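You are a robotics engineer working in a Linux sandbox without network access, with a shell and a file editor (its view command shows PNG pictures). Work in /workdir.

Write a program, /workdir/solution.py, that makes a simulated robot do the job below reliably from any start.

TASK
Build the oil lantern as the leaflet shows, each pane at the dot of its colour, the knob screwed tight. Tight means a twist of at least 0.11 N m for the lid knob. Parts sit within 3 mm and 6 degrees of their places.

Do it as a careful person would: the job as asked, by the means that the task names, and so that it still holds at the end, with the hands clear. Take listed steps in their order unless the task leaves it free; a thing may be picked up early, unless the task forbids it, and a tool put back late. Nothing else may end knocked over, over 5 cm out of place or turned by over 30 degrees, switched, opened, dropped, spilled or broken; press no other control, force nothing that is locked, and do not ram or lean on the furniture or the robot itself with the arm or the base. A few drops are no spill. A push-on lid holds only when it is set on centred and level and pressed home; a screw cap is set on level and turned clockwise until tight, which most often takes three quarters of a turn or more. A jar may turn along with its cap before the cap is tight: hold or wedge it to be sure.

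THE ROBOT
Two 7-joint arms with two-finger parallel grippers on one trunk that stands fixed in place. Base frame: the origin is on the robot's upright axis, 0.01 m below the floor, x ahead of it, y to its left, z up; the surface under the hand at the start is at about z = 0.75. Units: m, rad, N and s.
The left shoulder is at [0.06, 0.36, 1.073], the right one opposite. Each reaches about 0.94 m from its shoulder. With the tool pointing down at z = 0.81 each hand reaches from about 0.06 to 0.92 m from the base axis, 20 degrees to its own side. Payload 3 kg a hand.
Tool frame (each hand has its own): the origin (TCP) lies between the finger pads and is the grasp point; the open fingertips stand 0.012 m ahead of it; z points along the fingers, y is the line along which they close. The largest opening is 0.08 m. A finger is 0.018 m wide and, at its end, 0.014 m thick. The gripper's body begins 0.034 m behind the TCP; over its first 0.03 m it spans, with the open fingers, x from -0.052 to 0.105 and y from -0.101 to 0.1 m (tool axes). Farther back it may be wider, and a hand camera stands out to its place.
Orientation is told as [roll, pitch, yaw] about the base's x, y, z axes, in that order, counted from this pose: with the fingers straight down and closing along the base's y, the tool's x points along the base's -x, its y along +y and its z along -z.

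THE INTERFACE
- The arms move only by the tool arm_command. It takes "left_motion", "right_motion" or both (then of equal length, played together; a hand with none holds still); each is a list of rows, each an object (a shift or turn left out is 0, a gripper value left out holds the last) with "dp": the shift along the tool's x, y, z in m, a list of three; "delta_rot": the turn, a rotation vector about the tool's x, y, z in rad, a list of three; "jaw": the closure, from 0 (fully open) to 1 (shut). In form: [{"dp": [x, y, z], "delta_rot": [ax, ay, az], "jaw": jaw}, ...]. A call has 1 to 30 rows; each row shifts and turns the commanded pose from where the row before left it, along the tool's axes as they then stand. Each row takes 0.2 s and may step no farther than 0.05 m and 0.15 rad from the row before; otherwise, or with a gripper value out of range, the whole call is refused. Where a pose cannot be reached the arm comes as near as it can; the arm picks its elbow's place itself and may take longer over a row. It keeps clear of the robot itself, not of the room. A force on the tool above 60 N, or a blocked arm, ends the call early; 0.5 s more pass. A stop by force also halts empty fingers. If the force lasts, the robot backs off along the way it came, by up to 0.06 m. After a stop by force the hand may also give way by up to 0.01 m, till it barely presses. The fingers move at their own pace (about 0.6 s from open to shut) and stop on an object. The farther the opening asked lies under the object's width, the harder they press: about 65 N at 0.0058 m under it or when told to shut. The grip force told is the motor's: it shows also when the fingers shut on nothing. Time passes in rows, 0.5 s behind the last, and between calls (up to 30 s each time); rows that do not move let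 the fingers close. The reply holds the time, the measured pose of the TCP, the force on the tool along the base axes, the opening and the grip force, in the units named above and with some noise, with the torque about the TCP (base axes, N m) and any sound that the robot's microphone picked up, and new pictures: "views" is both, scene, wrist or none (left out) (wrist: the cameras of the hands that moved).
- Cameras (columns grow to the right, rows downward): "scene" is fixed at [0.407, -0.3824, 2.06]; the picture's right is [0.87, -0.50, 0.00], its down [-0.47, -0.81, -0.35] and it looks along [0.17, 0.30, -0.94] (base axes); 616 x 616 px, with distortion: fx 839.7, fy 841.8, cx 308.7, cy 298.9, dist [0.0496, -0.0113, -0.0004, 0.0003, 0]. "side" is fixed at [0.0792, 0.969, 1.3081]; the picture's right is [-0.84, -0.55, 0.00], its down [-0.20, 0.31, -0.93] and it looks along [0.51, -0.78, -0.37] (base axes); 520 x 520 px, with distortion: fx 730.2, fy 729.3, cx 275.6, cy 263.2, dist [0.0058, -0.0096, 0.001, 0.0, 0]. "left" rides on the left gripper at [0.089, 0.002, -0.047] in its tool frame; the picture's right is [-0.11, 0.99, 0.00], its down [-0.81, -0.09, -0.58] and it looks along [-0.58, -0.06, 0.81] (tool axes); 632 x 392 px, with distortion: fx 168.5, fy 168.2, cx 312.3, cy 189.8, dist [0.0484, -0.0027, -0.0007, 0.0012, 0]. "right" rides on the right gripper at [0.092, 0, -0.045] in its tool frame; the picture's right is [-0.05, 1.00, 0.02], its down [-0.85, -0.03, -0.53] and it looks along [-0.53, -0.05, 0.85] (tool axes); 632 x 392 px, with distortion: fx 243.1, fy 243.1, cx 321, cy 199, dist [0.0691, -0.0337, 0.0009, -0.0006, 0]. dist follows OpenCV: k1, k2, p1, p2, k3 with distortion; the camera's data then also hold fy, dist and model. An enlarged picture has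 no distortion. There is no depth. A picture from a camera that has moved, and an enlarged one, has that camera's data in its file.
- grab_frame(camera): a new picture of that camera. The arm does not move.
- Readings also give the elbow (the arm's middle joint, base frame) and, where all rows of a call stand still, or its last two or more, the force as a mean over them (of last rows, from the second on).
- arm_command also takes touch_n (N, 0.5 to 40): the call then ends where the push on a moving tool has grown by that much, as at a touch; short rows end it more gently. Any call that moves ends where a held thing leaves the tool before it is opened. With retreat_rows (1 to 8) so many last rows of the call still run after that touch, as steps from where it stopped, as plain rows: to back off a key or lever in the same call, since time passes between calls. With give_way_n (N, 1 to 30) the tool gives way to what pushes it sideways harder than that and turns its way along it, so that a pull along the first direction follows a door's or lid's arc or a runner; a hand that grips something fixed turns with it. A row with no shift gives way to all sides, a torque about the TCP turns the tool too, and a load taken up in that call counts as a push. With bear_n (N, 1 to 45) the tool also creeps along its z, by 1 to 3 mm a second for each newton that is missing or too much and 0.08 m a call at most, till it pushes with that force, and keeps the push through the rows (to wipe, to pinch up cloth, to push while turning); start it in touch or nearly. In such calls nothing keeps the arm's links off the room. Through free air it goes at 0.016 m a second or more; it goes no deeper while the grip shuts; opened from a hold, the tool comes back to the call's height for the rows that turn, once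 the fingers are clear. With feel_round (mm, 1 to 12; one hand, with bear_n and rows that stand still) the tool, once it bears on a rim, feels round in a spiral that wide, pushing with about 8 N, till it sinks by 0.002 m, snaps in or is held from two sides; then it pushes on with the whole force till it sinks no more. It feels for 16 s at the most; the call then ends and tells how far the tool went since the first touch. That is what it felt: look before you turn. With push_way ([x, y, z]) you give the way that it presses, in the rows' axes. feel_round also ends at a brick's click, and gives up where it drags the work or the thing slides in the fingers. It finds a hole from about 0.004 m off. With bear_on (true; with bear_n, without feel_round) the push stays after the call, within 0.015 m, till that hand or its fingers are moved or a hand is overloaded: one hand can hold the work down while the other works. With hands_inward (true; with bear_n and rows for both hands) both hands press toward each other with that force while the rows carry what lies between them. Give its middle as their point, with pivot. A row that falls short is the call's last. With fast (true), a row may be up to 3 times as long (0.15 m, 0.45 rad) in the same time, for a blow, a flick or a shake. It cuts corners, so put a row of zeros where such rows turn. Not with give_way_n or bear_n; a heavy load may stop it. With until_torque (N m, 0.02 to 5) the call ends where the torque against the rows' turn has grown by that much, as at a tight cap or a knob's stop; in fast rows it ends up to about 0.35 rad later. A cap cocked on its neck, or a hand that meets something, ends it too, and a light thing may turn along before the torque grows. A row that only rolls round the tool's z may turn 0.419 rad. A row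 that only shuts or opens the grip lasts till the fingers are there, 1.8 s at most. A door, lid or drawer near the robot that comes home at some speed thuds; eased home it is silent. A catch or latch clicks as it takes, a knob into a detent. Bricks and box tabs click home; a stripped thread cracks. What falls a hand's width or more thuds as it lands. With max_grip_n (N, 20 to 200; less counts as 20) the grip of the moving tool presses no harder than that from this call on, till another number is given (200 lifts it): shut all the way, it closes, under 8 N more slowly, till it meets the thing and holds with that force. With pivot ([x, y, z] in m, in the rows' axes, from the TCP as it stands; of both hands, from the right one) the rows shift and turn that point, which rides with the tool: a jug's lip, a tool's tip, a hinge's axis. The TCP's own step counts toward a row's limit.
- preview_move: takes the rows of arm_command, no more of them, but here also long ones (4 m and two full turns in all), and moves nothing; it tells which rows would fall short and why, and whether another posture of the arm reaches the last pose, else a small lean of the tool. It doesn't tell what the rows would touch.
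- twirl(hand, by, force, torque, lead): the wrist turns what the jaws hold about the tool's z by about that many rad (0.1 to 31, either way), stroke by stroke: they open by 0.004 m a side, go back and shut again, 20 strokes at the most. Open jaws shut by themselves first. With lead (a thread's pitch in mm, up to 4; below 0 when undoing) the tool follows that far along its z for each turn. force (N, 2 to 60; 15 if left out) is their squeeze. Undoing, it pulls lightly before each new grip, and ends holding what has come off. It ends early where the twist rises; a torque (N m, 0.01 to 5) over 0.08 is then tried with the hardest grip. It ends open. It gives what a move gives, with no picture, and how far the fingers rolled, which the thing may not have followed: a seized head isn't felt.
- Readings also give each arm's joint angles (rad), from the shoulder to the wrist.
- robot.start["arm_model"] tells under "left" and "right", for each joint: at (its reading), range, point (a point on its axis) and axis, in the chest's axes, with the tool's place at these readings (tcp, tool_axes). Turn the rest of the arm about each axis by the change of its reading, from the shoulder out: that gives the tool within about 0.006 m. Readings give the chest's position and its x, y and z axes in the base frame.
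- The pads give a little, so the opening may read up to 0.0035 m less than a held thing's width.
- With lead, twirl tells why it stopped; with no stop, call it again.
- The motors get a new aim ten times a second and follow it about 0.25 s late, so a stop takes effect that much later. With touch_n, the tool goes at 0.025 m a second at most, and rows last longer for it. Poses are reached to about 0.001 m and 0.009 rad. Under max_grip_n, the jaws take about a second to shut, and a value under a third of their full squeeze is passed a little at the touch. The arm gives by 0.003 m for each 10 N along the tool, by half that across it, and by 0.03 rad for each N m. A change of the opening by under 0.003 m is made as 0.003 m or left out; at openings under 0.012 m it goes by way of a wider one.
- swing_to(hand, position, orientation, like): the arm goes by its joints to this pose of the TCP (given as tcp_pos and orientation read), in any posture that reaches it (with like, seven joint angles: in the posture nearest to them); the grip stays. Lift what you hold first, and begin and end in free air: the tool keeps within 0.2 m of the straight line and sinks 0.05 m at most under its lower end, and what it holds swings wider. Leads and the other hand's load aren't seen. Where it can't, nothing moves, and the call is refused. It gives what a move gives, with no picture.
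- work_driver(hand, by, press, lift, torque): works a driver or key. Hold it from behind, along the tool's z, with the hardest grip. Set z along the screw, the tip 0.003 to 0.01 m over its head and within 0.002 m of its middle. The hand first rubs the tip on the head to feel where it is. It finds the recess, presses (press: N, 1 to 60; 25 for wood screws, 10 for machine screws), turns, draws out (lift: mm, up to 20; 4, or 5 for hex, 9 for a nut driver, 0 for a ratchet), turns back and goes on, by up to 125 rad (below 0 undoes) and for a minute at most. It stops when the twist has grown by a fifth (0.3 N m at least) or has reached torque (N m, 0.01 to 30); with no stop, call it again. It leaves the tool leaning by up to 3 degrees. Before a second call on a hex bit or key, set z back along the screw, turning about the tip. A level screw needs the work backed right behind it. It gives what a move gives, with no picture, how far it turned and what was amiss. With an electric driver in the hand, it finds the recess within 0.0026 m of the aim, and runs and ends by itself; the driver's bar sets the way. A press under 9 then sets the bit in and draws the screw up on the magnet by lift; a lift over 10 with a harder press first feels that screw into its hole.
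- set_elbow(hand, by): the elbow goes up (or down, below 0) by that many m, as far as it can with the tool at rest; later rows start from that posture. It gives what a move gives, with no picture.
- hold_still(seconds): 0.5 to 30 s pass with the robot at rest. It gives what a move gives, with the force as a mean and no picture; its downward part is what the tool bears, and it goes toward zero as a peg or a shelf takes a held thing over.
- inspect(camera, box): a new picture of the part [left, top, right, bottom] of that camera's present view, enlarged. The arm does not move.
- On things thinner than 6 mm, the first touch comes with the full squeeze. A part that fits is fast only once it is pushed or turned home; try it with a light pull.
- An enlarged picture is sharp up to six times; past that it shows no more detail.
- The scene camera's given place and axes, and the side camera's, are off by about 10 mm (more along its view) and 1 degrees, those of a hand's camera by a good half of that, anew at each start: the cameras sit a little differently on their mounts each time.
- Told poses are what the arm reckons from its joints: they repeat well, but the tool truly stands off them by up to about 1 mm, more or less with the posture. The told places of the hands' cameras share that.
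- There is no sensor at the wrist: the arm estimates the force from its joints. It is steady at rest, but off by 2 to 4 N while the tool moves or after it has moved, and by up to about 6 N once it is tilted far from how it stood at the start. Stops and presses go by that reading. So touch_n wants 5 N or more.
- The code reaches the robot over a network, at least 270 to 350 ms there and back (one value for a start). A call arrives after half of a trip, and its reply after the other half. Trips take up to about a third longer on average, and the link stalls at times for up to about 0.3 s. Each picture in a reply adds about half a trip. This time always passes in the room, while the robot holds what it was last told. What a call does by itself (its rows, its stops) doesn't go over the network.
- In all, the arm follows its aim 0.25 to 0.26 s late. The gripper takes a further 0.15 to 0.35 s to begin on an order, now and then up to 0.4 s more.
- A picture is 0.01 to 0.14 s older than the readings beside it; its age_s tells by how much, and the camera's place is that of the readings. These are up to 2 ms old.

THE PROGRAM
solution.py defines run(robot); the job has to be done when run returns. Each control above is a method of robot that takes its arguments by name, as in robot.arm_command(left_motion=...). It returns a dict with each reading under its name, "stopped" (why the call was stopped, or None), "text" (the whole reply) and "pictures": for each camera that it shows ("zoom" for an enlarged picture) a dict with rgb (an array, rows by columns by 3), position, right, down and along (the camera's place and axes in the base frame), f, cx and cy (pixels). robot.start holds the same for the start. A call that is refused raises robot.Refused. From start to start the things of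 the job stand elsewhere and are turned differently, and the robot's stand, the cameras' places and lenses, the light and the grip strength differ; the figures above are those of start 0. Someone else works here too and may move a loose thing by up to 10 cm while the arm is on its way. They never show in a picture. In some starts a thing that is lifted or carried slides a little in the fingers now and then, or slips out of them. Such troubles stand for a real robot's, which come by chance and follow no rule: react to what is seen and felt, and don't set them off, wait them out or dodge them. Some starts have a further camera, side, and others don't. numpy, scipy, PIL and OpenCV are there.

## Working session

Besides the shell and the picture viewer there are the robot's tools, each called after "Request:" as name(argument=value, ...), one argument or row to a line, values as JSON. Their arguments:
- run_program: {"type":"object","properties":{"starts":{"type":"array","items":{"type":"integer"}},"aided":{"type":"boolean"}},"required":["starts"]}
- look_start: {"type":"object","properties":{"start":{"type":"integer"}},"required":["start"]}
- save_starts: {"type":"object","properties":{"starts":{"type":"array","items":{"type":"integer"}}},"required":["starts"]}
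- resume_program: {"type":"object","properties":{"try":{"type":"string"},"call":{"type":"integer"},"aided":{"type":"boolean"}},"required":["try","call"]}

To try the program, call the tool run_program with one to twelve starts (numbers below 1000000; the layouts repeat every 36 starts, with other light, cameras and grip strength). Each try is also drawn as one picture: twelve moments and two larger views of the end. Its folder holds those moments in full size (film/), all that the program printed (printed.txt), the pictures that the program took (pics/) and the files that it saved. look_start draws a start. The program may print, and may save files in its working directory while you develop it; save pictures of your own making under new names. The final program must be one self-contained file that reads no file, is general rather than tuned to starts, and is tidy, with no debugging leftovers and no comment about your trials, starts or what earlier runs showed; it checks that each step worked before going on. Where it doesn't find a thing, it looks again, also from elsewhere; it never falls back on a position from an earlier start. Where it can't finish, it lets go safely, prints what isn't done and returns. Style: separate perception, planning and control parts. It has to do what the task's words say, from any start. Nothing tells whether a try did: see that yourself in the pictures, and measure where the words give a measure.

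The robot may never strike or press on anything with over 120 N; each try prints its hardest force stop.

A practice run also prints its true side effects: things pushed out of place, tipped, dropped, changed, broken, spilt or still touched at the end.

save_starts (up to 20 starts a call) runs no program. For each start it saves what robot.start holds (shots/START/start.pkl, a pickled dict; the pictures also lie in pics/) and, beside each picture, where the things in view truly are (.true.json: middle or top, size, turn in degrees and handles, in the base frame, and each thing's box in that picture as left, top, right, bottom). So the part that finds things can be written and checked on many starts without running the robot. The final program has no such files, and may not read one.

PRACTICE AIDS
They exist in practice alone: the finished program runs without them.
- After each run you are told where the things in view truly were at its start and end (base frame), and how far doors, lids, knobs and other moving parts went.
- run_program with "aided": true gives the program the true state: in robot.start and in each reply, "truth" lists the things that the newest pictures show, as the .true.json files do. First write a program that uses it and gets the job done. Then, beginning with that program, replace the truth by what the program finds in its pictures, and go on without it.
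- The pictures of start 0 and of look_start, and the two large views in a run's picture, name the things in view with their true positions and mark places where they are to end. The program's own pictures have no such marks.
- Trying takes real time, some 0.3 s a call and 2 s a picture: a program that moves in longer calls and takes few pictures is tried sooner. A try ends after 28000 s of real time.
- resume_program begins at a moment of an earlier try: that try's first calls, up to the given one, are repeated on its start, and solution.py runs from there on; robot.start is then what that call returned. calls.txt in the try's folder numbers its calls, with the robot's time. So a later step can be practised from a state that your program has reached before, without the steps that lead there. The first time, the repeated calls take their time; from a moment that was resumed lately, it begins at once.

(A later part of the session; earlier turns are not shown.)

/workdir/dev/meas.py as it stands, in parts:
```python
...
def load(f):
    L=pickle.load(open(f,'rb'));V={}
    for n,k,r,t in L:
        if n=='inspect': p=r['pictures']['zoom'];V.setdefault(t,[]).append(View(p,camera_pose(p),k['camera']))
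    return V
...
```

```bash
cd /workdir; cat src/14_kit.py src/20_view.py src/22_fit.py
```

```text
def oblong(half_x, half_y):
    return np.array([(1, 1), (-1, 1), (-1, -1), (1, -1)]) * (half_x, half_y)


def moved_edge(edge, pose):
    return np.hstack([pose(edge[:, :3]), edge[:, 3:] @ pose.R.T])


def post_outline():
    lobe = np.vstack([[(9.05, -2), (3.85, -2), (3.85, 2), (9.05, 2)], ring(12, 9.27, 45 * DEG)[:2]])
    return np.vstack([lobe @ rot(UP * 2 * SIXTH * k)[:2, :2].T for k in range(3)])


# The kit in mm. Its true size differs from this by a common factor, which is measured.
BASE_TOP, RECESS_FLOOR, POST_HEIGHT, TENON, PANE_HEIGHT = 16.4, 12.0, 80.0, 12.5, 77.0
SOCKETS = at_height(ring(6, 57.85), BASE_TOP)
DOTS = at_height(ring(6, 63.05, SIXTH / 2), BASE_TOP)
RACKED_POSTS = np.array([(x, y, 19.5) for x in (-46.9, 0, 46.9) for y in (-24.5, 24.5)])
RACKED_PANES = np.array([(0, 33.45 * (k - 2.5), 4.6) for k in range(6)])
HUES = {"red": 0, "orange": 27, "yellow": 54, "green": 125, "blue": 225, "purple": 280}

BASE = Shape(
    [Prism(ring(6, 83.8), 0, BASE_TOP, 6)],
    [circle_edge(UP * BASE_TOP, 27.0, 4)] + [circle_edge(dot, 6.83, 3) for dot in DOTS]
    + [loop_edge(socket + at_height(ring(3, -7.8, bearing(socket)), 0), 3) for socket in SOCKETS],
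    turns=6)
DISH = Shape([Lathe([(0, 0), (26.05, 0), (26.05, 15), (23.1, 15), (23.1, 3), (0, 3)], 3)])
CUP = Shape([Lathe([(0, 0), (21.95, 0), (21.95, 22.4), (19, 22.4), (19, 2.8), (0, 2.8)], 3)])
CANDLE = Shape([Lathe([(0, 0), (17.85, 0), (17.85, 29.8), (0, 29.8)], 2.5)])
POST = Shape(
    [Prism(post_outline(), 0, POST_HEIGHT, 1.2, 7), Prism(ring(3, -7.3), -TENON, 0, 1.2),
     Lathe([(0, 80), (2.78, 80), (2.78, 88.5), (1, 92.4), (0, 92.4)], 1.2, smooth=(2,))],
    turns=3)
PANE = Shape(
    [Prism([(-22.85, 0), (22.85, 0), (24.65, 1.8), (24.65, 75.2), (22.85, 77), (-22.85, 77),
            (-24.65, 75.2), (-24.65, 1.8)], -1.4, 1.4, 2.5, 1.4, order=(0, 2, 1))],
    turns=2)
CROWN = Shape(
    [Prism(ring(6, 70.9), 0, 10, 5)],
    [circle_edge(UP * 10, 24.6, 3)]
    + [circle_edge(level(socket) + UP * 10, 3.5, 2) for socket in SOCKETS],
    turns=6)
BOWL = Shape([Lathe([(0, 0), (23.3, 0), (23.3, 10.5), (27.06, 10.5), (27.06, 21.7), (21.7, 21.7),
                     (21.7, 3.4), (0, 3.4)], 3)])
LID = Shape([Lathe([(0, 0), (20.7, 0), (20.7, 5.8), (26.1, 5.8), (26.1, 14.2), (19.6, 20.3),
                    (10, 24.2), (2.3, 25.2), (2.3, 32.6), (0, 32.6)], 2, smooth=(5, 6))])
KNOB = Shape([Lathe([(0, 0), (7.3, 0), (7.3, 3.5), (11.4, 5), (11.4, 15.5), (9, 17.5), (0, 18.3)],
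                    1.5, smooth=(5,))])
POST_RACK = Shape([Prism(oblong(67, 45), 0, 20, 6)], turns=2)
PANE_RACK = Shape([Prism(oblong(31, 101), 0, 25, 6)], turns=2)
SIX_POSTS = Shape([Lathe([(0, 0), (9.2, 0), (9.2, POST_HEIGHT), (0, POST_HEIGHT)], 4, at=post)
                   for post in RACKED_POSTS], turns=2)
SIX_PANES = Shape([Prism(oblong(24.65, 1.4) + pane[:2], 25, pane[2] + PANE_HEIGHT, 4, 6)
                   for pane in RACKED_PANES], turns=2)
CARD = Pose(R=rot(-EY * 61 * DEG))
LEAFLET = Shape(
    [Prism([(0, 0), (225, 0), CARD(EX * 305)[::2]], -208, 208, 10, order=(0, 2, 1))], turns=1)
FINGER = Shape([Prism([(-0.5, 13), (15, 13), (15, -8), (27, -22), (27, -40), (-0.5, -40)],
                      -10, 10, 10, order=(1, 2, 0))])


# ---------------------------------------------------------------------------
# Perception
# ---------------------------------------------------------------------------

def camera_pose(picture):
    axes = np.column_stack([picture["right"], picture["down"], picture["along"]])
    return Pose(picture["position"], rot(rotvec(axes)))


class View:
    """A picture, with the best known pose of its camera, its white and the fingers in it."""

    def __init__(self, picture, pose, white=(1, 1, 1), fingers=()):
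        self.picture, self.pose, self.white, self.fingers = picture, pose, white, fingers
        self.rgb = np.asarray(picture["rgb"])
        self.size = np.array(self.rgb.shape[1::-1])
        self.focal = np.array([picture["f"], picture.get("fy", picture["f"])])
        self.middle = np.array([picture["cx"], picture["cy"]])
        self.dist = np.array(picture.get("dist", np.zeros(5)), float)
        self.kept = {}

    def project(self, points):
        local = self.pose.local(points)
        flat = local[..., :2] / np.maximum(local[..., 2:], 1e-3)
        if self.dist.any():
            k1, k2, p1, p2, k3 = self.dist
            x, y = flat[..., 0], flat[..., 1]
            r2 = np.minimum(x * x + y * y, 2.5)
            gain = 1 + r2 * (k1 + r2 * (k2 + r2 * k3))
            flat = np.stack([x * gain + 2 * p1 * x * y + p2 * (r2 + 2 * x * x),
                             y * gain + p1 * (r2 + 2 * y * y) + 2 * p2 * x * y], -1)
        return flat * self.focal + self.middle

    def rays(self, pixels):
        flat = (np.array(pixels, float).reshape(-1, 1, 2) - self.middle) / self.focal
        flat = cv2.undistortPoints(flat, np.eye(3), self.dist)[:, 0]
        return unit(at_height(flat, 1.0) @ self.pose.R.T)

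    def on_level(self, pixels, z):
        rays = self.rays(pixels)
        return self.pose.p + rays * (z - self.pose.p[2]) / rays[:, 2:]

    def shows(self, points, margin=3):
        pixels = self.project(points)
        return np.all((pixels > margin) & (pixels < self.size - 1 - margin), axis=-1)

    def pixel_size(self, point):
        """How much of the world one pixel spans at this point."""
        return max(self.pose.local(point)[2], 0.03) / self.focal[0]

    def sample(self, image, points):
        pixels = self.project(points).astype(np.float32)
        grid = pixels.reshape(-1, pixels.shape[-2], 2)
        values = cv2.remap(image, grid, None, cv2.INTER_LINEAR, borderMode=cv2.BORDER_REPLICATE)
        return values.reshape(pixels.shape[:-1] + image.shape[2:])

    def colours(self, points):
        return self.sample(self.rgb, points) / self.white

    def tones(self, blur):
        """The picture's logarithm, smoothed: edges count alike in light and shade."""
        key = ("tones", round(max(blur, 0.7), 1))
        if key not in self.kept:
            tones = np.log(self.rgb.astype(np.float32) + 40)
            self.kept[key] = cv2.GaussianBlur(tones, (0, 0), key[1])


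def seen_edges(view, part, others=()):
    points, tangents = part.edges(view.pose.p, (*view.fingers, *others))
    shown = view.shows(points, 5)
    return points[shown], tangents[shown]


def edge_offsets(view, points, tangents, reach):
    """The way across each model edge, and how far that way the picture has one (else nan)."""
    across = unit(np.cross(tangents, points - view.pose.p))
    pixel = view.pixel_size(points.mean(0))
    reach = max(reach, 3 * pixel)
    step = max(pixel / 2, reach / 40)
    spots = np.arange(-reach, reach + step / 2, step)
    lines = points[:, None] + across[:, None] * spots[:, None]
    tones = view.tones(1.6 * step / pixel)
    profiles = np.mean([view.sample(tones, lines + tangents[:, None] * step * k)
                        for k in (-4, -2, 0, 2, 4)], axis=0)
    slopes = norm(profiles[:, 2:] - profiles[:, :-2])
    before, here, after = slopes[:, :-2], slopes[:, 1:-1], slopes[:, 2:]
    peaks = (here >= before) & (here > after) & (here > 0.025)
    merit = peaks * np.sqrt(here) * np.exp(-(spots[2:-2] / reach) ** 2)
    best = np.arange(len(points)), merit.argmax(1)
    bend = np.minimum(before[best] - 2 * here[best] + after[best], -1e-9)
    offsets = spots[2:-2][best[1]] + step * (before[best] - after[best]) / (2 * bend)
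    return across, np.where(peaks.any(1), offsets, np.nan)


def freedom(shift, turn=(0, 0, 0), axes=np.eye(3)):
    """How far a pose may be off: mm along, and degrees about, each of the axes."""
    return np.kron(np.eye(2), axes) * np.r_[np.multiply(shift, MM), np.multiply(turn, DEG)]


def fit(views, part, free, others=(), pivot=None, reach=2 * MM):
    """The pose near the part's in which its edges best meet those of the pictures."""
    pivot = part.middle if pivot is None else pivot
    state, pose = np.zeros(6), part.pose
    for span in np.geomspace(reach, 0.5 * MM, 5):
        slopes, offsets, floors = [np.zeros((0, 6))], [[]], [[]]
        for view in views:
            points, tangents = seen_edges(view, part.at(pose), others)
            if len(points):
                across, offset = edge_offsets(view, points, tangents, span)
                found = np.isfinite(offset)
                levers = np.cross(points - pivot - (free @ state)[:3], across)
                slopes.append(np.hstack([across, levers])[found] @ free)
                offsets.append(offset[found])
                floors.append(np.full(found.sum(), 0.15 * MM + view.pixel_size(pivot) / 2))
        slopes, offsets, floors = map(np.concatenate, (slopes, offsets, floors))
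        change = np.zeros(6)
        for spread in np.geomspace(span / 2, span / 6, 6):
            misses = (offsets - slopes @ change) / np.maximum(spread, floors)
            weighted = slopes.T / (4 * floors * (1 + misses ** 2)) ** 2
            change = np.linalg.solve(weighted @ slopes + np.eye(6), weighted @ offsets - state)
        state += change
        twist = free @ state
        pose = part.pose.turned(twist[3:], pivot).shifted(twist[:3])
    return pose


def grain(tones, softness):
    """Per pixel, the way in which the picture's edges run, as a vector of the doubled angle."""
    gx, gy = (cv2.Sobel(tones, cv2.CV_32F, *way, scale=1 / 8) for way in ((1, 0), (0, 1)))
    xx, yy, xy = (cv2.transform(g, np.ones((1, 3))) for g in (gx * gx, gy * gy, gx * gy))
    return np.dstack([yy - xx, -2 * xy]) / (xx + yy + softness ** 2)[..., None]


def doubled(ways):
    return heading(2 * bearing(ways))[..., :2]


def support(view, part, others=()):
    """The share of the part's edges that the picture shows, in their places and directions."""
    points, tangents = seen_edges(view, part, others)
    if len(points) < 12:
        return 0.0
    slack = 0.3 * MM + 0.6 * view.pixel_size(part.middle)
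    across, offsets = edge_offsets(view, points, tangents, 1.5 * slack)
    offsets = np.nan_to_num(offsets, nan=5 * slack)
    points = points + across * offsets[:, None]
    if "grain" not in view.kept:
        view.kept["grain"] = grain(view.tones(1.2), 0.006)
    ways = doubled(view.project(points + tangents * MM) - view.project(points))
    agreement = (view.sample(view.kept["grain"], points) * ways).sum(1)
    return np.mean(np.maximum(agreement, 0) ** 2 * np.exp(-(offsets / slack) ** 4))


def spot(view, part, yaws, half, cell, count=1):
    """The likeliest poses, as (score, pose), of a part shifted level by up to half and turned."""
    eye, middle = view.pose.p, part.middle
    spacing = 2 * cell * (eye[2] - middle[2]) / np.max(half)
    half = np.ceil(np.ones(2) * half / cell).astype(int)
    poses = [part.pose.turned(UP * yaw, middle) for yaw in yaws]
    figures = []
    for pose in poses:
        # Each edge is carried along its line of sight onto the nearest of a few level planes.
        points, tangents = part.at(pose).edges(eye)
        planes = np.round((points[:, 2] - middle[2]) / spacing)
        drop = (middle[2] + planes * spacing - eye[2])[:, None]
        here, ahead = (eye + (p - eye) * drop / (p - eye)[:, 2:]
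                       for p in (points, points + tangents * MM))
        weights = np.minimum(norm(ahead - here) / MM, 1)
        figures.append((planes, np.round((here - middle)[:, :2] / cell).astype(int),
                        doubled(ahead - here) * (weights / weights.sum())[:, None]))
    rim = max(np.abs(cells).max() for _, cells, _ in figures)
    x, y = np.meshgrid(*[np.arange(-2 * n, 2 * n + 1) * cell / 2 for n in half + rim])
    tones = view.tones(0.25 * cell / view.pixel_size(middle))
    maps, found = {}, []
    for plane in np.unique(np.concatenate([planes for planes, _, _ in figures])):
        grid = middle + np.dstack([x, y, np.full(x.shape, plane * spacing)])
        ways = grain(view.sample(tones, grid), 0.025) * view.shows(grid)[..., None]
        ways = cv2.GaussianBlur(ways, (0, 0), 1.0)[::2, ::2]
        maps[plane] = ways - cv2.blur(ways, (15, 15))
    for pose, (planes, cells, ways) in zip(poses, figures):
        scores = 0
        for plane in np.unique(planes):
            kernel, chosen = np.zeros((2 * rim + 1, 2 * rim + 1, 2), np.float32), planes == plane
            np.add.at(kernel, (cells[chosen, 1] + rim, cells[chosen, 0] + rim), ways[chosen])
            scores = scores + cv2.matchTemplate(maps[plane], kernel, cv2.TM_CCORR)
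        for _ in range(count):
            _, score, _, place = cv2.minMaxLoc(scores)
            found.append((score, pose.shifted(np.r_[(place - half) * cell, 0])))
            cv2.circle(scores, place, 6, -1, -1)
    return distinct(found, 6 * cell)[:count]


def distinct(finds, apart):
    """Finds as (score, pose, ...), best first, without those that lie near a better one."""
    kept = []
    for find in sorted(finds, key=lambda find: -find[0]):
        if all(norm(level(find[1].p - other[1].p)) > apart for other in kept):
            kept.append(find)
    return kept


def yaws_of(shape, cell):
    """Turns that cover all of a shape's looks, about two cells apart at its rim."""
    if not shape.turns:
        return [0.0]
    period = 2 * np.pi / shape.turns
    return np.linspace(0, period, int(period * shape.radius * MM / cell / 2) + 1, endpoint=False)


def chroma(colours):
    """Hue and saturation as a vector."""
    red, green, blue = np.moveaxis(colours, -1, 0)
    opposed = np.stack([red - (green + blue) / 2, (green - blue) * np.sin(SIXTH)], -1)
    return opposed / (colours.max(-1, keepdims=True) + 10)


def name_colours(colours):
    """Gives each of six colours one of the six names; also tells how well they fit."""
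    misses = wrap(bearing(chroma(colours))[:, None] - np.array(list(HUES.values())) * DEG)
    rows, columns = linear_sum_assignment(misses ** 2)
    strength = np.minimum(norm(chroma(colours)) / 0.2, 1)
    return [list(HUES)[k] for k in columns], np.mean(strength * np.cos(misses[rows, columns]))
```

```bash
cd /workdir; cat dev/lib.py dev/t3.py dev/t5.py dev/xl.py; cat solution.py; cat dev/pr.sh
```

```text
import sys,pickle,glob,time,json; sys.path.insert(0,'/workdir/dev')
for f in sorted(glob.glob('/workdir/src/*.py')): exec(compile(open(f).read(),f,'exec'))
from mont import mont
np.set_printoptions(precision=3,suppress=True,linewidth=170)
def overlay(v,parts,others=(),crop=None,col=(0,255,0),r=6):
    im=v.rgb[...,::-1].copy();U=[]
    for p in parts:
        U.append(v.project(seen_edges(v,p,others)[0]))
    U=np.vstack(U) if U else np.zeros((0,2))
    if crop and len(U):
        c=(U.min(0)+U.max(0))/2;h=np.ptp(U,axis=0).max()*0.65;k=crop/2/h
        A=np.array([[k,0,crop/2-k*c[0]],[0,k,crop/2-k*c[1]]]);im=cv2.warpAffine(im,A,(crop,crop),flags=cv2.INTER_CUBIC);U=U@A[:,:2].T+A[:,2]
    for u in U: cv2.circle(im,tuple(int(a) for a in np.round(u*8)),r,col,-1,cv2.LINE_AA,3)
    return im
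def shot(s):
    S=pickle.load(open(f'/workdir/shots/{s}/start.pkl','rb'))
    T=json.load(open(glob.glob(f'/workdir/shots/{s}/pics/*scene.true.json')[0]))
    return S,(T if isinstance(T,list) else T.get('things',T))
SHOTS=list(range(20))+[36,40,72]
from lib import *
def find_leaflet(view, table):
    """The leaflet's pose, by the bare paper between its rows of drawings and by its edges."""
    up, along = np.meshgrid((50, 135, 220), np.linspace(-200, 200, 9))
    spots = CARD(np.dstack([up, along, 0 * up]).reshape(-1, 3)) * MM
    paper = np.repeat(np.arange(9) % 2 == 0, 3)
    x, y = np.meshgrid(np.arange(0.6, 1.15, 0.01), np.arange(-0.5, 0.5, 0.01))
    feet = np.dstack([x, y, np.full(x.shape, table)]).reshape(-1, 1, 3)
    pale = view.tones(5 * MM / view.pixel_size(feet.mean((0, 1)))).min(2)
    finds = []
    for yaw in np.arange(-45, 46, 3) * DEG:
        points = feet + spots @ rot(UP * yaw).T
        values, shown = view.sample(pale, points), view.shows(points)
        steps = (values[:, 3:] - values[:, :-3]) * np.where(paper[3:], 1, -1)
        scores = (np.tanh(steps / 0.15) * shown[:, 3:] * shown[:, :-3]).mean(1)
        finds.append((scores.max(), Pose.upright(feet[scores.argmax(), 0], yaw)))
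    return distinct(finds,0.05)
D=[];R=[]
for s in SHOTS:
    S,TT=shot(s)
    T={t['name']:t for t in TT};z=T['lantern crown']['foot_top_z'][0]
    p=S['pictures']['scene'];a=View(p,camera_pose(p));t=time.time()
    f=find_leaflet(a,z);part=Part('l',LEAFLET,f[0][1])
    g=spot(a,part,np.arange(-12,13,1)*DEG,0.05,3*MM)[0];part.pose=g[1]
    part.pose=fit([a],part,freedom((10,10,10),(0,3,3),part.pose.R),reach=6*MM)
    print(s,[round(x[0],2) for x in f[:3]],round(g[0],2),part.pose.p,round(part.pose.yaw/DEG),(part.pose.p-f[0][1].p),support(a,part).round(2),(rotvec(rot(-UP*part.pose.yaw)@part.pose.R)[1]/DEG).round(1),round(time.time()-t,1))
    D.append(overlay(a,[part],r=10))
    gy,gx=np.meshgrid(np.arange(308,-308,-1.),np.arange(400,-100,-1.))
    R.append(a.sample(a.rgb,part.point(CARD(np.stack([gx,gy,0*gx],-1))))[...,::-1])
cv2.imwrite('/workdir/view/b.png',np.median(R,0).astype(np.uint8))
mont(D+[np.median(R,0).astype(np.uint8)],'/workdir/view/a.png',6,0.45)
from lib import *
K={'dish':DISH,'cup':CUP,'candle':CANDLE,'bowl':BOWL,'lid':LID,'knob':KNOB}
def tint(view,part):
    inner=view.colours(part.middle+(part.cloud-part.middle)*np.array([0.5,0.75,0.92])[:,None,None]).reshape(-1,3)
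    around=np.median(view.colours(part.pose.p+at_height(ring(24,part.shape.radius+20),0)*part.scale),0)
    c=chroma(inner).mean(0)
    return bearing(c)/DEG,norm(c),np.median(inner.mean(1))/around.mean()
D=[]
for s in SHOTS[:20]:
    S,TT=shot(s)
    T={t['name']:t for t in TT};sc=T['lantern crown']['size'][0]/0.1418;z=T['lantern crown']['foot_top_z'][0]
    p=S['pictures']['scene'];a=View(p,camera_pose(p));o=f'{s:2d}'
    b=Part('b',BASE,Pose((0.65,0,z)),MM*sc);b.pose=spot(a,b,yaws_of(BASE,2.5*MM),(0.3,0.4),2.5*MM)[0][1]
    w=np.median(a.colours(b.point(at_height(ring(24,40),BASE_TOP))),0);a.white=w/w.mean()
    for name,sh in K.items():
        part=Part(name,sh,Pose((0.65,0,z)),MM*sc)
        f=spot(a,part,[0],(0.35,0.6),1.6*MM,3);part.pose=f[0][1]
        o+=f' |{name} '+' '.join(f'{x[0]*100:.0f}' for x in f[:2])+' h%.0f s%.2f v%.2f'%tint(a,part)
        D.append(overlay(a,[part],crop=80,r=1))
    print(o)
mont(D,'/workdir/view/a.png',18,1,labels=['']*len(D))
"""exploration helpers"""
import numpy as np, pickle, time, os, cv2
from scipy.spatial.transform import Rotation as Rot
D=np.diag([-1.,1,-1])
def Rrpy(r,p,y): return Rot.from_euler('xyz',[r,p,y]).as_matrix()@D
def Rz(a): return Rot.from_rotvec([0,0,a]).as_matrix()
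def proj(p,X):
    X=np.atleast_2d(X)-p['position']
    x=X@p['right']/(X@p['along']);y=X@p['down']/(X@p['along'])
    if 'dist' in p:
        k1,k2,p1,p2,k3=p['dist'];r=x*x+y*y;g=1+k1*r+k2*r*r+k3*r**3
        x,y=x*g+2*p1*x*y+p2*(r+2*x*x),y*g+p1*(r+2*y*y)+2*p2*x*y
    return np.c_[p['f']*x+p['cx'],p.get('fy',p['f'])*y+p['cy']]
class X:
    def __init__(s,robot):
        s.r=robot;s.last=dict(robot.start);s.log=[('start',{},robot.start,'')];s.tag=''
    def call(s,name,**k):
        t=time.time()
        r=getattr(s.r,name)(**k)
        r['real']=time.time()-t
        s.log.append((name,k,r,s.tag))
        s.last.update(r)
        return r
    def save(s,name): pickle.dump(s.log,open(name,'wb'))
    def pose(s,h): return np.array(s.last[h+'_tcp_pos']),Rrpy(*s.last[h+'_orientation'])
    def rows(s,p0,R0,p1,R1,step=0.045,turn=0.14,jaw=None,n=None):
        rv=Rot.from_matrix(R0.T@R1).as_rotvec()
        n=n or max(1,int(np.ceil(np.linalg.norm(p1-p0)/step)),int(np.ceil(np.linalg.norm(rv)/turn)))
        out=[];R=R0
        for i in range(n):
            row={'dp':(R.T@(p1-p0)/n).tolist(),'delta_rot':(rv/n).tolist()}
            if jaw is not None: row['jaw']=jaw
            out.append(row);R=R@Rot.from_rotvec(rv/n).as_matrix()
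        return out
    def go(s,h,p,R=None,step=0.045,w=None,still=0,v=True,**k):
        p0,R0=s.pose(h);p=np.array(p,float)
        if R is None: R=R0
        rows=s.rows(p0,R0,p,R,step,jaw=None if w is None else 1-w/0.08)+[{}]*still
        for i in range(0,len(rows),30):
            r=s.call('arm_command',**{h+'_motion':rows[i:i+30]},**k)
        if v: s.show(h,p,R)
        return r
    def show(s,h,p=None,R=None):
        q,Q=s.pose(h);r=s.last
        e='' if p is None else f"err {np.round((q-p)*1e3,1)} {np.round(Rot.from_matrix(Q@R.T).as_rotvec()*1e3,0)}"
        extra=[l for l in r['text'].split('\n') if not l.startswith(('left_','right_','time_s','chest'))]
        print(len(s.log)-1,s.tag,f"t={r['time_s']} real={r['real']:.1f}",q,e,'F',r[h+'_ft_force'],'T',r[h+'_wrist_torque'],'w',r[h+'_width'],r[h+'_grasp_force'],r['stopped'],extra)
    def jaw(s,h,w,**k):
        r=s.call('arm_command',**{h+'_motion':[{'jaw':1-w/0.08}]},**k);s.show(h);return r
    def frame(s,c): return s.call('grab_frame',camera=c)['pictures'][c]
    def zoom(s,c,pic,P,rad):
        P=np.array(P,float)
        pts=P+rad*np.array([[1,0,0],[-1,0,0],[0,1,0],[0,-1,0],[.7,.7,0],[-.7,.7,0],[.7,-.7,0],[-.7,-.7,0]])
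        uv=proj(pic,pts);H,W=pic['rgb'].shape[:2]
        box=[int(max(0,uv[:,0].min())),int(max(0,uv[:,1].min())),int(min(W,uv[:,0].max()+1)),int(min(H,uv[:,1].max()+1))]
        return s.call('inspect',camera=c,box=box)['pictures']['zoom']
class Y(X):
    def __init__(s,robot):
        X.__init__(s,robot);s.cmd={h:list(s.pose(h)) for h in('left','right')}
        s.S=pickle.load(open('/workdir/shots/4/start.pkl','rb'));s.mount={}
        for h in('left','right'):
            P,R=np.array(s.S[h+'_tcp_pos']),Rrpy(*s.S[h+'_orientation']);p=s.S['pictures'][h];s.mount[h]=(R.T@(p['position']-P),R.T@np.c_[p['right'],p['down'],p['along']])
        s.n={'left':1,'right':1}
    def look(s,h,T,rad):
        q=dict(s.S['pictures'][h])
        if h in s.mount:
            P,R=s.pose(h);q['position']=P+R@s.mount[h][0];q['right'],q['down'],q['along']=(R@s.mount[h][1]).T
        T=np.array(T,float);uv=proj(q,T+rad*np.array([q['right'],-q['right'],q['down'],-q['down']]));H,W=q['rgb'].shape[:2]
        box=[int(max(0,uv[:,0].min())),int(max(0,uv[:,1].min())),int(min(W,uv[:,0].max()+1)),int(min(H,uv[:,1].max()+1))]
        return s.call('inspect',camera=h,box=box)
    def show(s,h,p=None,R=None):
        q,Q=s.pose(h);r=s.last
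        e='' if p is None else f"err {np.round((q-p)*1e3,1)} {np.round(Rot.from_matrix(Q@R.T).as_rotvec()*1e3,0)}"
        extra=[l for l in r['text'].split('\n') if not l.startswith(('left_','right_','time_s','chest','left joints','right joints'))]
        print(len(s.log)-1,s.tag,f"z={q[2]}",e,'F',r[h+'_ft_force'],'w',r[h+'_width'],r[h+'_grasp_force'],*[l.replace("the force on the tool changed by as much as was asked; the commanded pose now lies on the row's line, as far along as the tool got",'touch') for l in extra])
    def mv(s,h,*way,w=None,v=False,step=0.045,still=0,sync=True,**k):
        rows=[]
        for p,R in way:
            p=np.array(p,float);rows+=s.rows(*s.cmd[h],p,R,step,jaw=None if w is None else 1-w/0.08);s.cmd[h]=[p,R]
        rows+=[{}]*still
        for i in range(0,len(rows),30):
            r=s.call('arm_command',**{h+'_motion':rows[i:i+30]},**k)
            if r['stopped']: break
        if v or r['stopped']: s.show(h,p,R)
        q,Q=s.pose(h)
        if r['stopped'] or 'bear_n' in k: s.cmd[h]=[np.r_[p[:2],q[2]],R]
        elif sync:
            a=np.where(abs(q-p)>0.0015,1,0.2)
            s.cmd[h]=[p+a*(q-p),R@Rot.from_rotvec(0.2*Rot.from_matrix(R.T@Q).as_rotvec()).as_matrix()]
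        return r
    def pick(s,h,p,R,w,up=0.93,grip=40):
        p=np.array(p)*1e-3;c=s.cmd[h]
        s.mv(h,([*c[0][:2],max(up,c[0][2])],c[1]),([*p[:2],up],R),w=w)
        s.mv(h,(p+(0,0,0.03),R));s.mv(h,(p,R),step=0.01)
        s.jaw(h,0,max_grip_n=grip)
        s.mv(h,(p+(0,0,0.02),R),step=0.005);s.mv(h,([*p[:2],up],R))
    def put(s,h,p,R,depth,w,up=0.93,bear=None,keep=False):
        p=np.array(p)*1e-3
        s.mv(h,([*p[:2],up],R));s.mv(h,(p+(0,0,depth*1e-3+0.02),R));s.mv(h,(p+(0,0,depth*1e-3+0.004),R),still=1)
        s.look(h,p-(0,0,0.01),0.07)
        s.mv(h,(p-(0,0,0.008),R),step=0.003,touch_n=6,v=True)
        if s.pose(h)[0][2]>p[2]+0.003 and not keep:
            s.mv(h,tuple(s.cmd[h]),still=2,bear_n=10,feel_round=3,v=True)
        if bear: s.mv(h,tuple(s.cmd[h]),still=6,bear_n=bear,v=True)
        if keep: return
        s.call('arm_command',**{h+'_motion':[{'jaw':1-w/0.08}]})
        s.mv(h,([*s.cmd[h][0][:2],up],R))
import sys,os; sys.path.insert(0,'/workdir/dev')
from xl import *
import meas as M
def run(robot):
    x=X(robot)
    try: job(x)
    finally: x.save('x1.pkl');print(' '*3000)
def job(x):
    x.tag='hand'
    for h,s in(('left',1),('right',-1)):
        x.go(h,[0.28,0.5*s,1.02],Rrpy(0,0,0.5*s))
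    x.tag='scene';p=x.frame('scene');v=M.View(p,M.camera_pose(p))
    size=int(0.36/v.pixel_size(np.array([0.65,0,0.75])));n=int(np.ceil((616-size)/(0.72*size)))+1
    x.tag='tile'
    for a in np.linspace(0,616-size,n).astype(int):
        for b in np.linspace(0,616-size,n).astype(int):
            g=np.linspace(0.1,0.9,5)*size
            P=v.on_level([(a+i,b+j) for i in g for j in g],0.75)
            if ((P[:,0]>0.3)&(P[:,0]<0.98)&(abs(P[:,1])<0.6)).any(): x.call('inspect',camera='scene',box=[int(a),int(b),int(a+size),int(b+size)])
    print(x.call('preview_move',left_motion=[{'dp':[-0.1,0,0]}])['text'])
    x.tag='hand'
    x.go('left',[0.7,0.1,1.1],Rrpy(0,-0.9,0));print([t for t in x.call('grab_frame',camera='left')['truth'] if 'pane' not in t['name'] and 'post' not in t['name']])
    x.go('left',[0.45,0.25,1.0],Rrpy(0,0.3,0));x.frame('left')
    x.go('left',[0.28,0.5,1.02],Rrpy(0,0,0.5))
    x.go('right',[0.45,-0.25,1.0],Rrpy(0,0.3,0));x.frame('right')
d=$(ls -d /workdir/runs/* | tail -1); echo $d; grep -v '^\.\.\.\.' $d/printed.txt | grep -v '^ *$'
```

```bash
cd /workdir; cat dev/cal0.py; cat dev/t2.py dev/t4.py dev/mont.py; cat dev/exp4.py; ls runs runs/016_start0
```

```text
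import sys; sys.path.insert(0,'dev')
from xl import *
from scipy.optimize import least_squares
from scipy import ndimage as ndi
L=pickle.load(open('runs/004_start4/x1.pkl','rb'))
np.set_printoptions(precision=4,suppress=True,linewidth=150)
views=[];last=None
for n,k,r,t in L:
    if 'right_tcp_pos' in r: last=r
    for c,p in r.get('pictures',{}).items():
        if c in('zoom','right'):
            P=np.array(last['right_tcp_pos']);R=Rrpy(*last['right_orientation'])
            C=np.c_[p['right'],p['down'],p['along']]
            print(c,R.T@(p['position']-P),Rot.from_matrix(R.T@C).as_rotvec(), list(r.keys()) if c=='zoom' and not views else '')
            if n!='start': views.append(p)
B=np.array([0.66,-0.08,0.751])
obs=[]
for p in views:
    g=np.arange(-0.1,0.1,0.0002);Xg,Yg=np.meshgrid(g,g)
    W=np.stack([Xg+B[0],Yg+B[1],0*Xg+B[2]],-1)
    uv=proj(p,W.reshape(-1,3)).reshape(len(g),len(g),2).astype(np.float32)
    im=cv2.remap(p['rgb'],uv[...,0],uv[...,1],cv2.INTER_CUBIC,borderValue=(255,0,0)).astype(float)
    sat=(im.max(2)-im.min(2));gr=im.mean(2)
    med=np.median(gr[np.hypot(Xg,Yg)<0.05])
    o=[]
    for kind,m,amin,amax in(('dot',sat>40,90,190),('tri',(gr<0.68*med)&(sat<30),45,110)):
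        lab,n=ndi.label(ndi.binary_opening(m,iterations=2))
        for i in range(1,n+1):
            mm=lab==i;a=mm.sum()*0.04
            if amin<a<amax:
                c=W[mm].mean(0);rr=np.hypot(*(c-B)[:2])
                if 0.04<rr<0.075:
                    if kind=='dot':
                        inn=im[ndi.binary_erosion(mm,iterations=8)].mean(0);big=ndi.binary_dilation(mm,iterations=8);out=im[ndi.binary_dilation(big,iterations=3)&~big].mean(0)
                        w=((im-out)@(inn-out)/((inn-out)@(inn-out))>0.5)&big
                        c=W[w].mean(0);a=w.sum()*0.04
                    o.append((kind,c,a,proj(p,c)[0]))
    obs.append(o);print(len(o),[round(x[2]) for x in o])
ang=np.array([np.arctan2(*(c-B)[1::-1]) for k,c,a,u in obs[1] if k=='tri']);y0=np.angle(np.exp(6j*ang).mean())/6
def cam(p,x):
    C=np.c_[p['right'],p['down'],p['along']];q=dict(p);q['position']=p['position']+C@x[:3];C=C@Rot.from_rotvec(x[3:6]).as_matrix()
    q['right'],q['down'],q['along']=C.T;return q
def res(x,sel,mm=False):
    out=[]
    for i in sel:
        q=cam(views[i],x[6:]);e=[]
        for k,c,a,u in obs[i]:
            off=0 if k=='tri' else np.pi/6
            j=np.round((np.arctan2(*(c-B)[1::-1])-y0-off)/(np.pi/3));th=x[3]+off+j*np.pi/3;r=x[4] if k=='tri' else x[5]
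            X=x[:3]+r*np.array([np.cos(th),np.sin(th),0])
            e.append((proj(q,X)[0]-u)/q['f']*((X-q['position'])@q['along'])*1e3)
        out.append(np.array(e))
    return out if mm else np.concatenate(out).ravel()
for sel in (range(14),range(1,14,2),range(0,14,2),[1,3,5,7,9,11],[1,5,7,13]):
    s=least_squares(res,np.r_[B,y0,.056,.06,np.zeros(6)],args=(sel,),x_scale=1e-3)
    print(s.x*1e3,np.sqrt(np.mean(s.fun**2)))
    if len(sel)==14:
        for e in res(s.x,sel,True): print('   ',e.mean(0),e.std(0))
from lib import *
for s in SHOTS:
    S,TT=shot(s)
    T={t['name']:t for t in TT};sc=T['lantern crown']['size'][0]/0.1418;z=T['lantern crown']['foot_top_z'][0]
    p=S['pictures']['scene'];a=View(p,camera_pose(p));o=f'{s} {sc:.2f}'
    for name,sh in (('base',BASE),('crown',CROWN),('post',SIX_POSTS),('pane',SIX_PANES)):
        t=time.time();part=Part(name,sh,Pose((0.65,0,z)),MM*sc)
        f=spot(a,part,yaws_of(sh,2.5*MM),(0.35,0.6),2.5*MM,6)
        C=[t['centre'] for t in TT if name in t['name']]
        c=np.mean(C,0) if C else f[0][1].p
        o+=f' | {name} '+' '.join(f"{x[0]*100:.0f}"+('*' if norm(level(x[1].p-c))<0.04 else '~' if norm(level(x[1].p-c))<0.12 else '') for x in f[:2 if sh.turns==6 else 6])+f' ({time.time()-t:.1f}s)'
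    print(o)
from lib import *
D=[]
for s in (0,1,2,5,8,9,10,13,15,17,3,4):
    S,TT=shot(s)
    T={t['name']:t for t in TT};z=T['lantern crown']['foot_top_z'][0]
    p=S['pictures']['scene'];a=View(p,camera_pose(p))
    y,x=np.meshgrid(np.arange(0.85,0.1,-0.002),np.arange(1.05,0.3,-0.002))
    G=np.dstack([x,y,0*x+z]);im=(a.sample(a.rgb,G)*a.shows(G)[...,None])[...,::-1].copy()
    D.append(im)
mont(D,'/workdir/view/a.png',4,1,labels=[str(s) for s in (0,1,2,5,8,9,10,13,15,17,3,4)])
L=pickle.load(open('/workdir/runs/006_start4/x1.pkl','rb'))
print([(k['box'],r['pictures']['zoom']['rgb'].shape) for n,k,r,t in L if n=='inspect'][:5])
import sys,cv2,numpy as np
def mont(files,out,cols=3,scale=1.0,labels=None):
    ims=[cv2.imread(f) if isinstance(f,str) else f for f in files]
    h=max(i.shape[0] for i in ims);w=max(i.shape[1] for i in ims)
    rows=(len(ims)+cols-1)//cols
    M=np.zeros((rows*h,cols*w,3),np.uint8)
    for k,i in enumerate(ims):
        i=i.copy()
        l=labels[k] if labels else (files[k][-40:] if isinstance(files[k],str) else str(k))
        cv2.putText(i,l,(3,14),0,0.5,(0,0,0),3);cv2.putText(i,l,(3,14),0,0.5,(0,255,255),1)
        M[k//cols*h:k//cols*h+i.shape[0],k%cols*w:k%cols*w+i.shape[1]]=i
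    if scale!=1: M=cv2.resize(M,None,fx=scale,fy=scale,interpolation=cv2.INTER_AREA if scale<1 else cv2.INTER_CUBIC)
    cv2.imwrite(out,M)
if __name__=='__main__':
    mont(sys.argv[4:],sys.argv[1],int(sys.argv[2]),float(sys.argv[3]))
import sys,os; sys.path.insert(0,'/workdir/dev')
from xl import *
def run(robot):
    x=Y(robot)
    try: job(x)
    finally: x.save('x1.pkl');print(' '*3000)
def job(x):
    d=np.pi/180
    def showside(dz,rad):
        x.mv('left',([0.36,0.43,1.06+dz],Rrpy(0,0,-1.0)),still=2);x.look('side',[0.36,0.43,1.05],rad)
    park=lambda h:x.mv(h,([0.4,0.3 if h=='left' else -0.4,1.0],Rrpy(0,0,0)))
    BL=np.array([645.2,-78.0,755.8]);BR=np.array([645.15,-77.7,755.1])
    park('right')
    x.tag='dish';R=Rrpy(0,-0.15,-0.4)
    x.pick('left',[799.9,46.8,740.2+7+12],R,0.066)
    x.put('left',BL+(-1.4,.6,-4+7+12),R,4,0.066)
    x.tag='cup';R=Rrpy(0,-0.3,-1.77);o=-R[:,2]*8*(1,1,0)
    x.pick('left',o+[685.1,203.3,761.7-8+12],R,0.06)
    x.put('left',BL+o+(0,0,-4+3+22.4-8+12),R,12,0.06)
    park('left')
    x.tag='candle';R=Rrpy(0,0,0)
    x.pick('right',[800,-356.4,769.5-8+12],R,0.05)
    x.put('right',BR+(0,0,-4+6+30.5-8+12),R,20,0.05)
    park('right')
    posts=[(722.5,83.7,84),(630.6,101.9,-31.5),(676.5,92.7,169),(732.5,131.7,-171),(686.5,140.7,62),(640.5,149.7,-158)]
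    for k,(px,py,yaw) in enumerate(posts):
        x.tag=f'post{k}'
        y=(yaw+60)%60-60
        x.pick('left',[px,py,839-11],Rrpy(0,0,y*d),0.034,up=0.96)
        if k==0: showside(0.07,0.02);x.look('side',[0.36,0.43,1.11],0.07)
        a=-34.0+60*k
        turn=(a-yaw+60)%120-60
        x.put('left',BL+(57.85*np.cos(a*d),57.85*np.sin(a*d),80-11),Rrpy(0,0,(y+turn)*d),13,0.034,up=0.96)
    park('left')
    # dots: green -4, blue 56?, read off the scene picture
    panes=[('yellow',515.7,-187.3,-124.3),('green',542.2,-207.2,-64.3),('orange',569,-227.2,175.7),('blue',595.8,-247.2,-4.3),('red',622.7,-267.3,115.7),('purple',649.7,-287.4,55.7)]
    for n,px,py,a in panes:
        x.tag=n
        x.pick('right',[px,py,820.3-6],Rrpy(0,0,53*d),0.016,up=0.95)
        y=(a+90+45)%180-45
        x.put('right',BR+(50.1*np.cos(a*d),50.1*np.sin(a*d),77-6),Rrpy(0,0,y*d),80,0.016,up=0.95)
    x.tag='crown';x.look('side',BL*1e-3+(0,0,.05),0.1)
    a=-115.4+30+180;r=43
    x.pick('right',[497+r*np.cos(a*d),-344.15+r*np.sin(a*d),739+1.5+12],Rrpy(0,0,(a-90)*d),0.05,grip=200)
    a=-34.3+30+120
    x.put('right',BR+(r*np.cos(a*d),r*np.sin(a*d),80+1.5+12),Rrpy(0,0,(a-90)*d),13,0.05)
    park('right')
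    x.tag='chim';R=Rrpy(0,0,0)
    x.pick('left',[493,153.1,761.6-9+12],R,0.068);showside(0,0.04)
    x.put('left',BL+(0,0,80+10+11.3-9+12),R,10,0.068,bear=40)
    x.tag='lid';R=Rrpy(0,0,-0.3)
    x.pick('left',[813.6,126.9,754.2-6+12],R,0.068);showside(0,0.04)
    x.put('left',BL+(0,0,80+10+11.3+8.4-6+12),R,8,0.068,bear=40)
    x.tag='knob';R=Rrpy(0,0,0)
    x.pick('left',[784.2,318.2,755.3-10+12],R,0.04);showside(0,0.025)
    x.mv('left',([0.36,0.43,1.1],Rrpy(0,0.9,-1.0)),still=2);x.look('side',[0.36,0.43,1.1],0.03)
    x.put('left',BL+(0,0,80+10+11.3+8.4+10+15-10+12),R,9,0.04,keep=True,up=0.95)
    x.look('side',BL*1e-3+(0,0,.11),0.05)
runs:
002_start4
004_start4
005_start4
006_start4
007_start4
008_start4
009_start4
010_start4
011_start4
012_start4
013_start4
014_start4
015_start4
016_start0
016_start14
016_start6

runs/016_start0:
calls.txt
film
film.png
pics
printed.txt
solution.py
x1.pkl
```

View /workdir/start0/pics/000_scene.png

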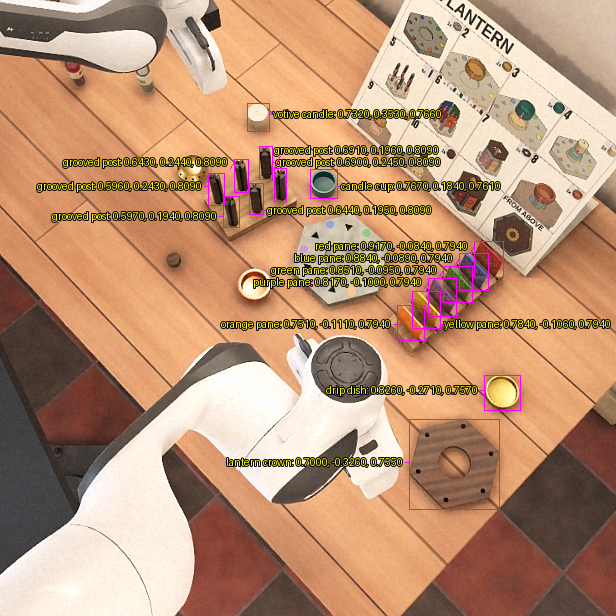

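View /workdir/start0/pics/000_side.png

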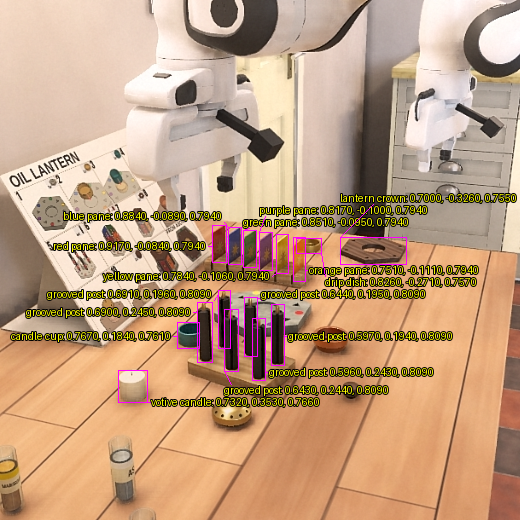

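```bash
cd /workdir; ls runs/016_start0/pics runs/010_start4/pics | head -80; ls view | head -40; python -c "
import pickle
L=pickle.load(open('runs/016_start0/x1.pkl','rb'))
print(L[0][2]['arm_model'])
print(L[1][2]['text'])
print([k for k in L[1][2]])
print({k:v for k,v in L[0][2]['pictures']['left'].items() if k!='rgb'})
"
```

```text
runs/010_start4/pics:
267_zoom.json
267_zoom.png
269_zoom.json
269_zoom.png
278_zoom.json
278_zoom.png
282_zoom.json
282_zoom.png
289_zoom.json
289_zoom.png
291_zoom.json
291_zoom.png
299_zoom.json
299_zoom.png
304_zoom.json
304_zoom.png
310_zoom.json
310_zoom.png
312_zoom.json
312_zoom.png
322_zoom.json
322_zoom.png
324_zoom.json
324_zoom.png
328_zoom.json
328_zoom.png
330_zoom.json
330_zoom.png

runs/016_start0/pics:
000_left.json
000_left.png
000_right.json
000_right.png
000_scene.json
000_scene.png
000_side.json
000_side.png
004_scene.json
004_scene.png
005_zoom.json
005_zoom.png
006_zoom.json
006_zoom.png
007_zoom.json
007_zoom.png
008_zoom.json
008_zoom.png
009_zoom.json
009_zoom.png
010_zoom.json
010_zoom.png
011_zoom.json
011_zoom.png
012_zoom.json
012_zoom.png
013_zoom.json
013_zoom.png
015_zoom.json
015_zoom.png
016_zoom.json
016_zoom.png
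017_zoom.json
017_zoom.png
018_zoom.json
018_zoom.png
019_zoom.json
019_zoom.png
020_zoom.json
020_zoom.png
021_zoom.json
021_zoom.png
025_left.json
025_left.png
027_left.json
027_left.png
031_right.json
031_right.png
a.png
b.png
m1.png
m2.png
{'left': {'at': [0.08622, 0.05166, -0.02164, 2.04151, 0.0007, 1.04982, 0.06458], 'range': [[-2.86234, 2.86234], [-1.72788, 1.72788], [-2.86234, 2.86234], [0.10472, 3.03687], [-2.86234, 2.86234], [-0.57596, 3.12414], [-3.64774, 2.07694]], 'point': [[0.06, 0.36, 0.0], [0.06, 0.36, 0.0], [0.0762, 0.3586, 0.3156], [0.1585, 0.3533, 0.3113], [0.5316, 0.3292, 0.1913], [0.5316, 0.3292, 0.1913], [0.6193, 0.3236, 0.0842]], 'axis': [[0.0, 0.0, -1.0], [0.0862, 0.9963, 0.0], [-0.0514, 0.0044, -0.9987], [0.0647, 0.9979, 0.0011], [-0.8649, 0.0555, 0.4988], [0.0643, 0.9979, 0.0005], [0.0012, -0.0005, 1.0]], 'slides': [False, False, False, False, False, False, False], 'tcp': [0.6192, 0.3237, -0.0158], 'tool_axes': [[-1.0, -0.0002, 0.0012], [-0.0002, 1.0, 0.0005], [-0.0012, 0.0005, -1.0]]}, 'right': {'at': [0.1946, -0.03927, 0.07697, 2.33403, 0.00367, 0.84666, 0.26896], 'range': [[-2.86234, 2.86234], [-1.72788, 1.72788], [-2.86234, 2.86234], [0.10472, 3.03687], [-2.86234, 2.86234], [-0.57596, 3.12414], [-3.64774, 2.07694]], 'point': [[0.06, -0.36, 0.0], [0.06, -0.36, 0.0], [0.0478, -0.3624, 0.3158], [0.1272, -0.3403, 0.319], [0.4572, -0.249, 0.1264], [0.4572, -0.249, 0.1264], [0.542, -0.2257, 0.0194]], 'axis': [[0.0, 0.0, 1.0], [-0.1934, 0.9811, 0.0], [-0.0386, -0.0076, 0.9992], [-0.2682, 0.9634, -0.003], [0.7222, 0.199, -0.6624], [-0.2659, 0.964, -0.0003], [0.0002, -0.0002, -1.0]], 'slides': [False, False, False, False, False, False, False], 'tcp': [0.542, -0.2257, -0.0806], 'tool_axes': [[-1.0, -0.0001, -0.0002], [-0.0001, 1.0, -0.0002], [0.0002,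 -0.0002, -1.0]]}}
time_s: 2.6
left_tcp_pos: [0.2795, 0.5001, 1.0185]
left_orientation: [-0.004, -0.002, 0.496]
left_ft_force: [-0.4, 0.3, -0.3]
left_wrist_torque: [-0.03, -0.15, 0.04]
left_width: 0.0799
left_grasp_force: 0.0
left_joint angles: [-0.34, -0.967, -0.246, 2.978, -0.222, 1.124, 0.11]
left_elbow: [-0.1491, 0.3073, 1.3181]
right_tcp_pos: [0.542, -0.2257, 0.9919]
right_orientation: [0.0, 0.0, 0.0]
right_ft_force: [-0.5, 0.7, 0.9]
right_wrist_torque: [-0.12, -0.11, 0.12]
right_width: 0.0799
right_grasp_force: 0.0
right_joint angles: [0.195, -0.038, 0.077, 2.334, 0.003, 0.846, 0.269]
right_elbow: [0.1271, -0.34, 1.392]
left joints allow a turn about the tool's z of: [4.538, -2.967]
chest position: [0.0, 0.0002, 1.073]
chest axes: [[1.0, 0.0, -0.0001], [0.0, 1.0, -0.0001], [0.0001, 0.0001, 1.0]]
['stopped', 'text', 'time_s', 'left_tcp_pos', 'left_orientation', 'left_ft_force', 'left_wrist_torque', 'left_width', 'left_grasp_force', 'left_joint angles', 'left_elbow', 'right_tcp_pos', 'right_orientation', 'right_ft_force', 'right_wrist_torque', 'right_width', 'right_grasp_force', 'right_joint angles', 'right_elbow', "left joints allow a turn about the tool's z of", 'chest position', 'chest axes', 'truth', 'pictures', 'real']
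{'position': array([0.5305, 0.3265, 1.1032]), 'right': array([ 1.098e-01,  9.940e-01, -9.000e-04]), 'down': array([ 0.8084, -0.0888,  0.5819]), 'along': array([ 0.5783, -0.0646, -0.8133]), 'f': 168.5, 'cx': 312.3, 'cy': 189.8, 'fy': 168.2, 'dist': array([ 0.0484, -0.0027, -0.0007,  0.0012,  0.    ]), 'model': 'radial', 'age_s': 0.039}
```

```bash
cd /workdir; python dev/mont.py view/a.png 2 1 runs/016_start0/pics/025_left.png runs/010_start4/pics/289_zoom.png runs/016_start0/pics/027_left.png runs/016_start0/pics/031_right.png
```

```text
(no output)
```

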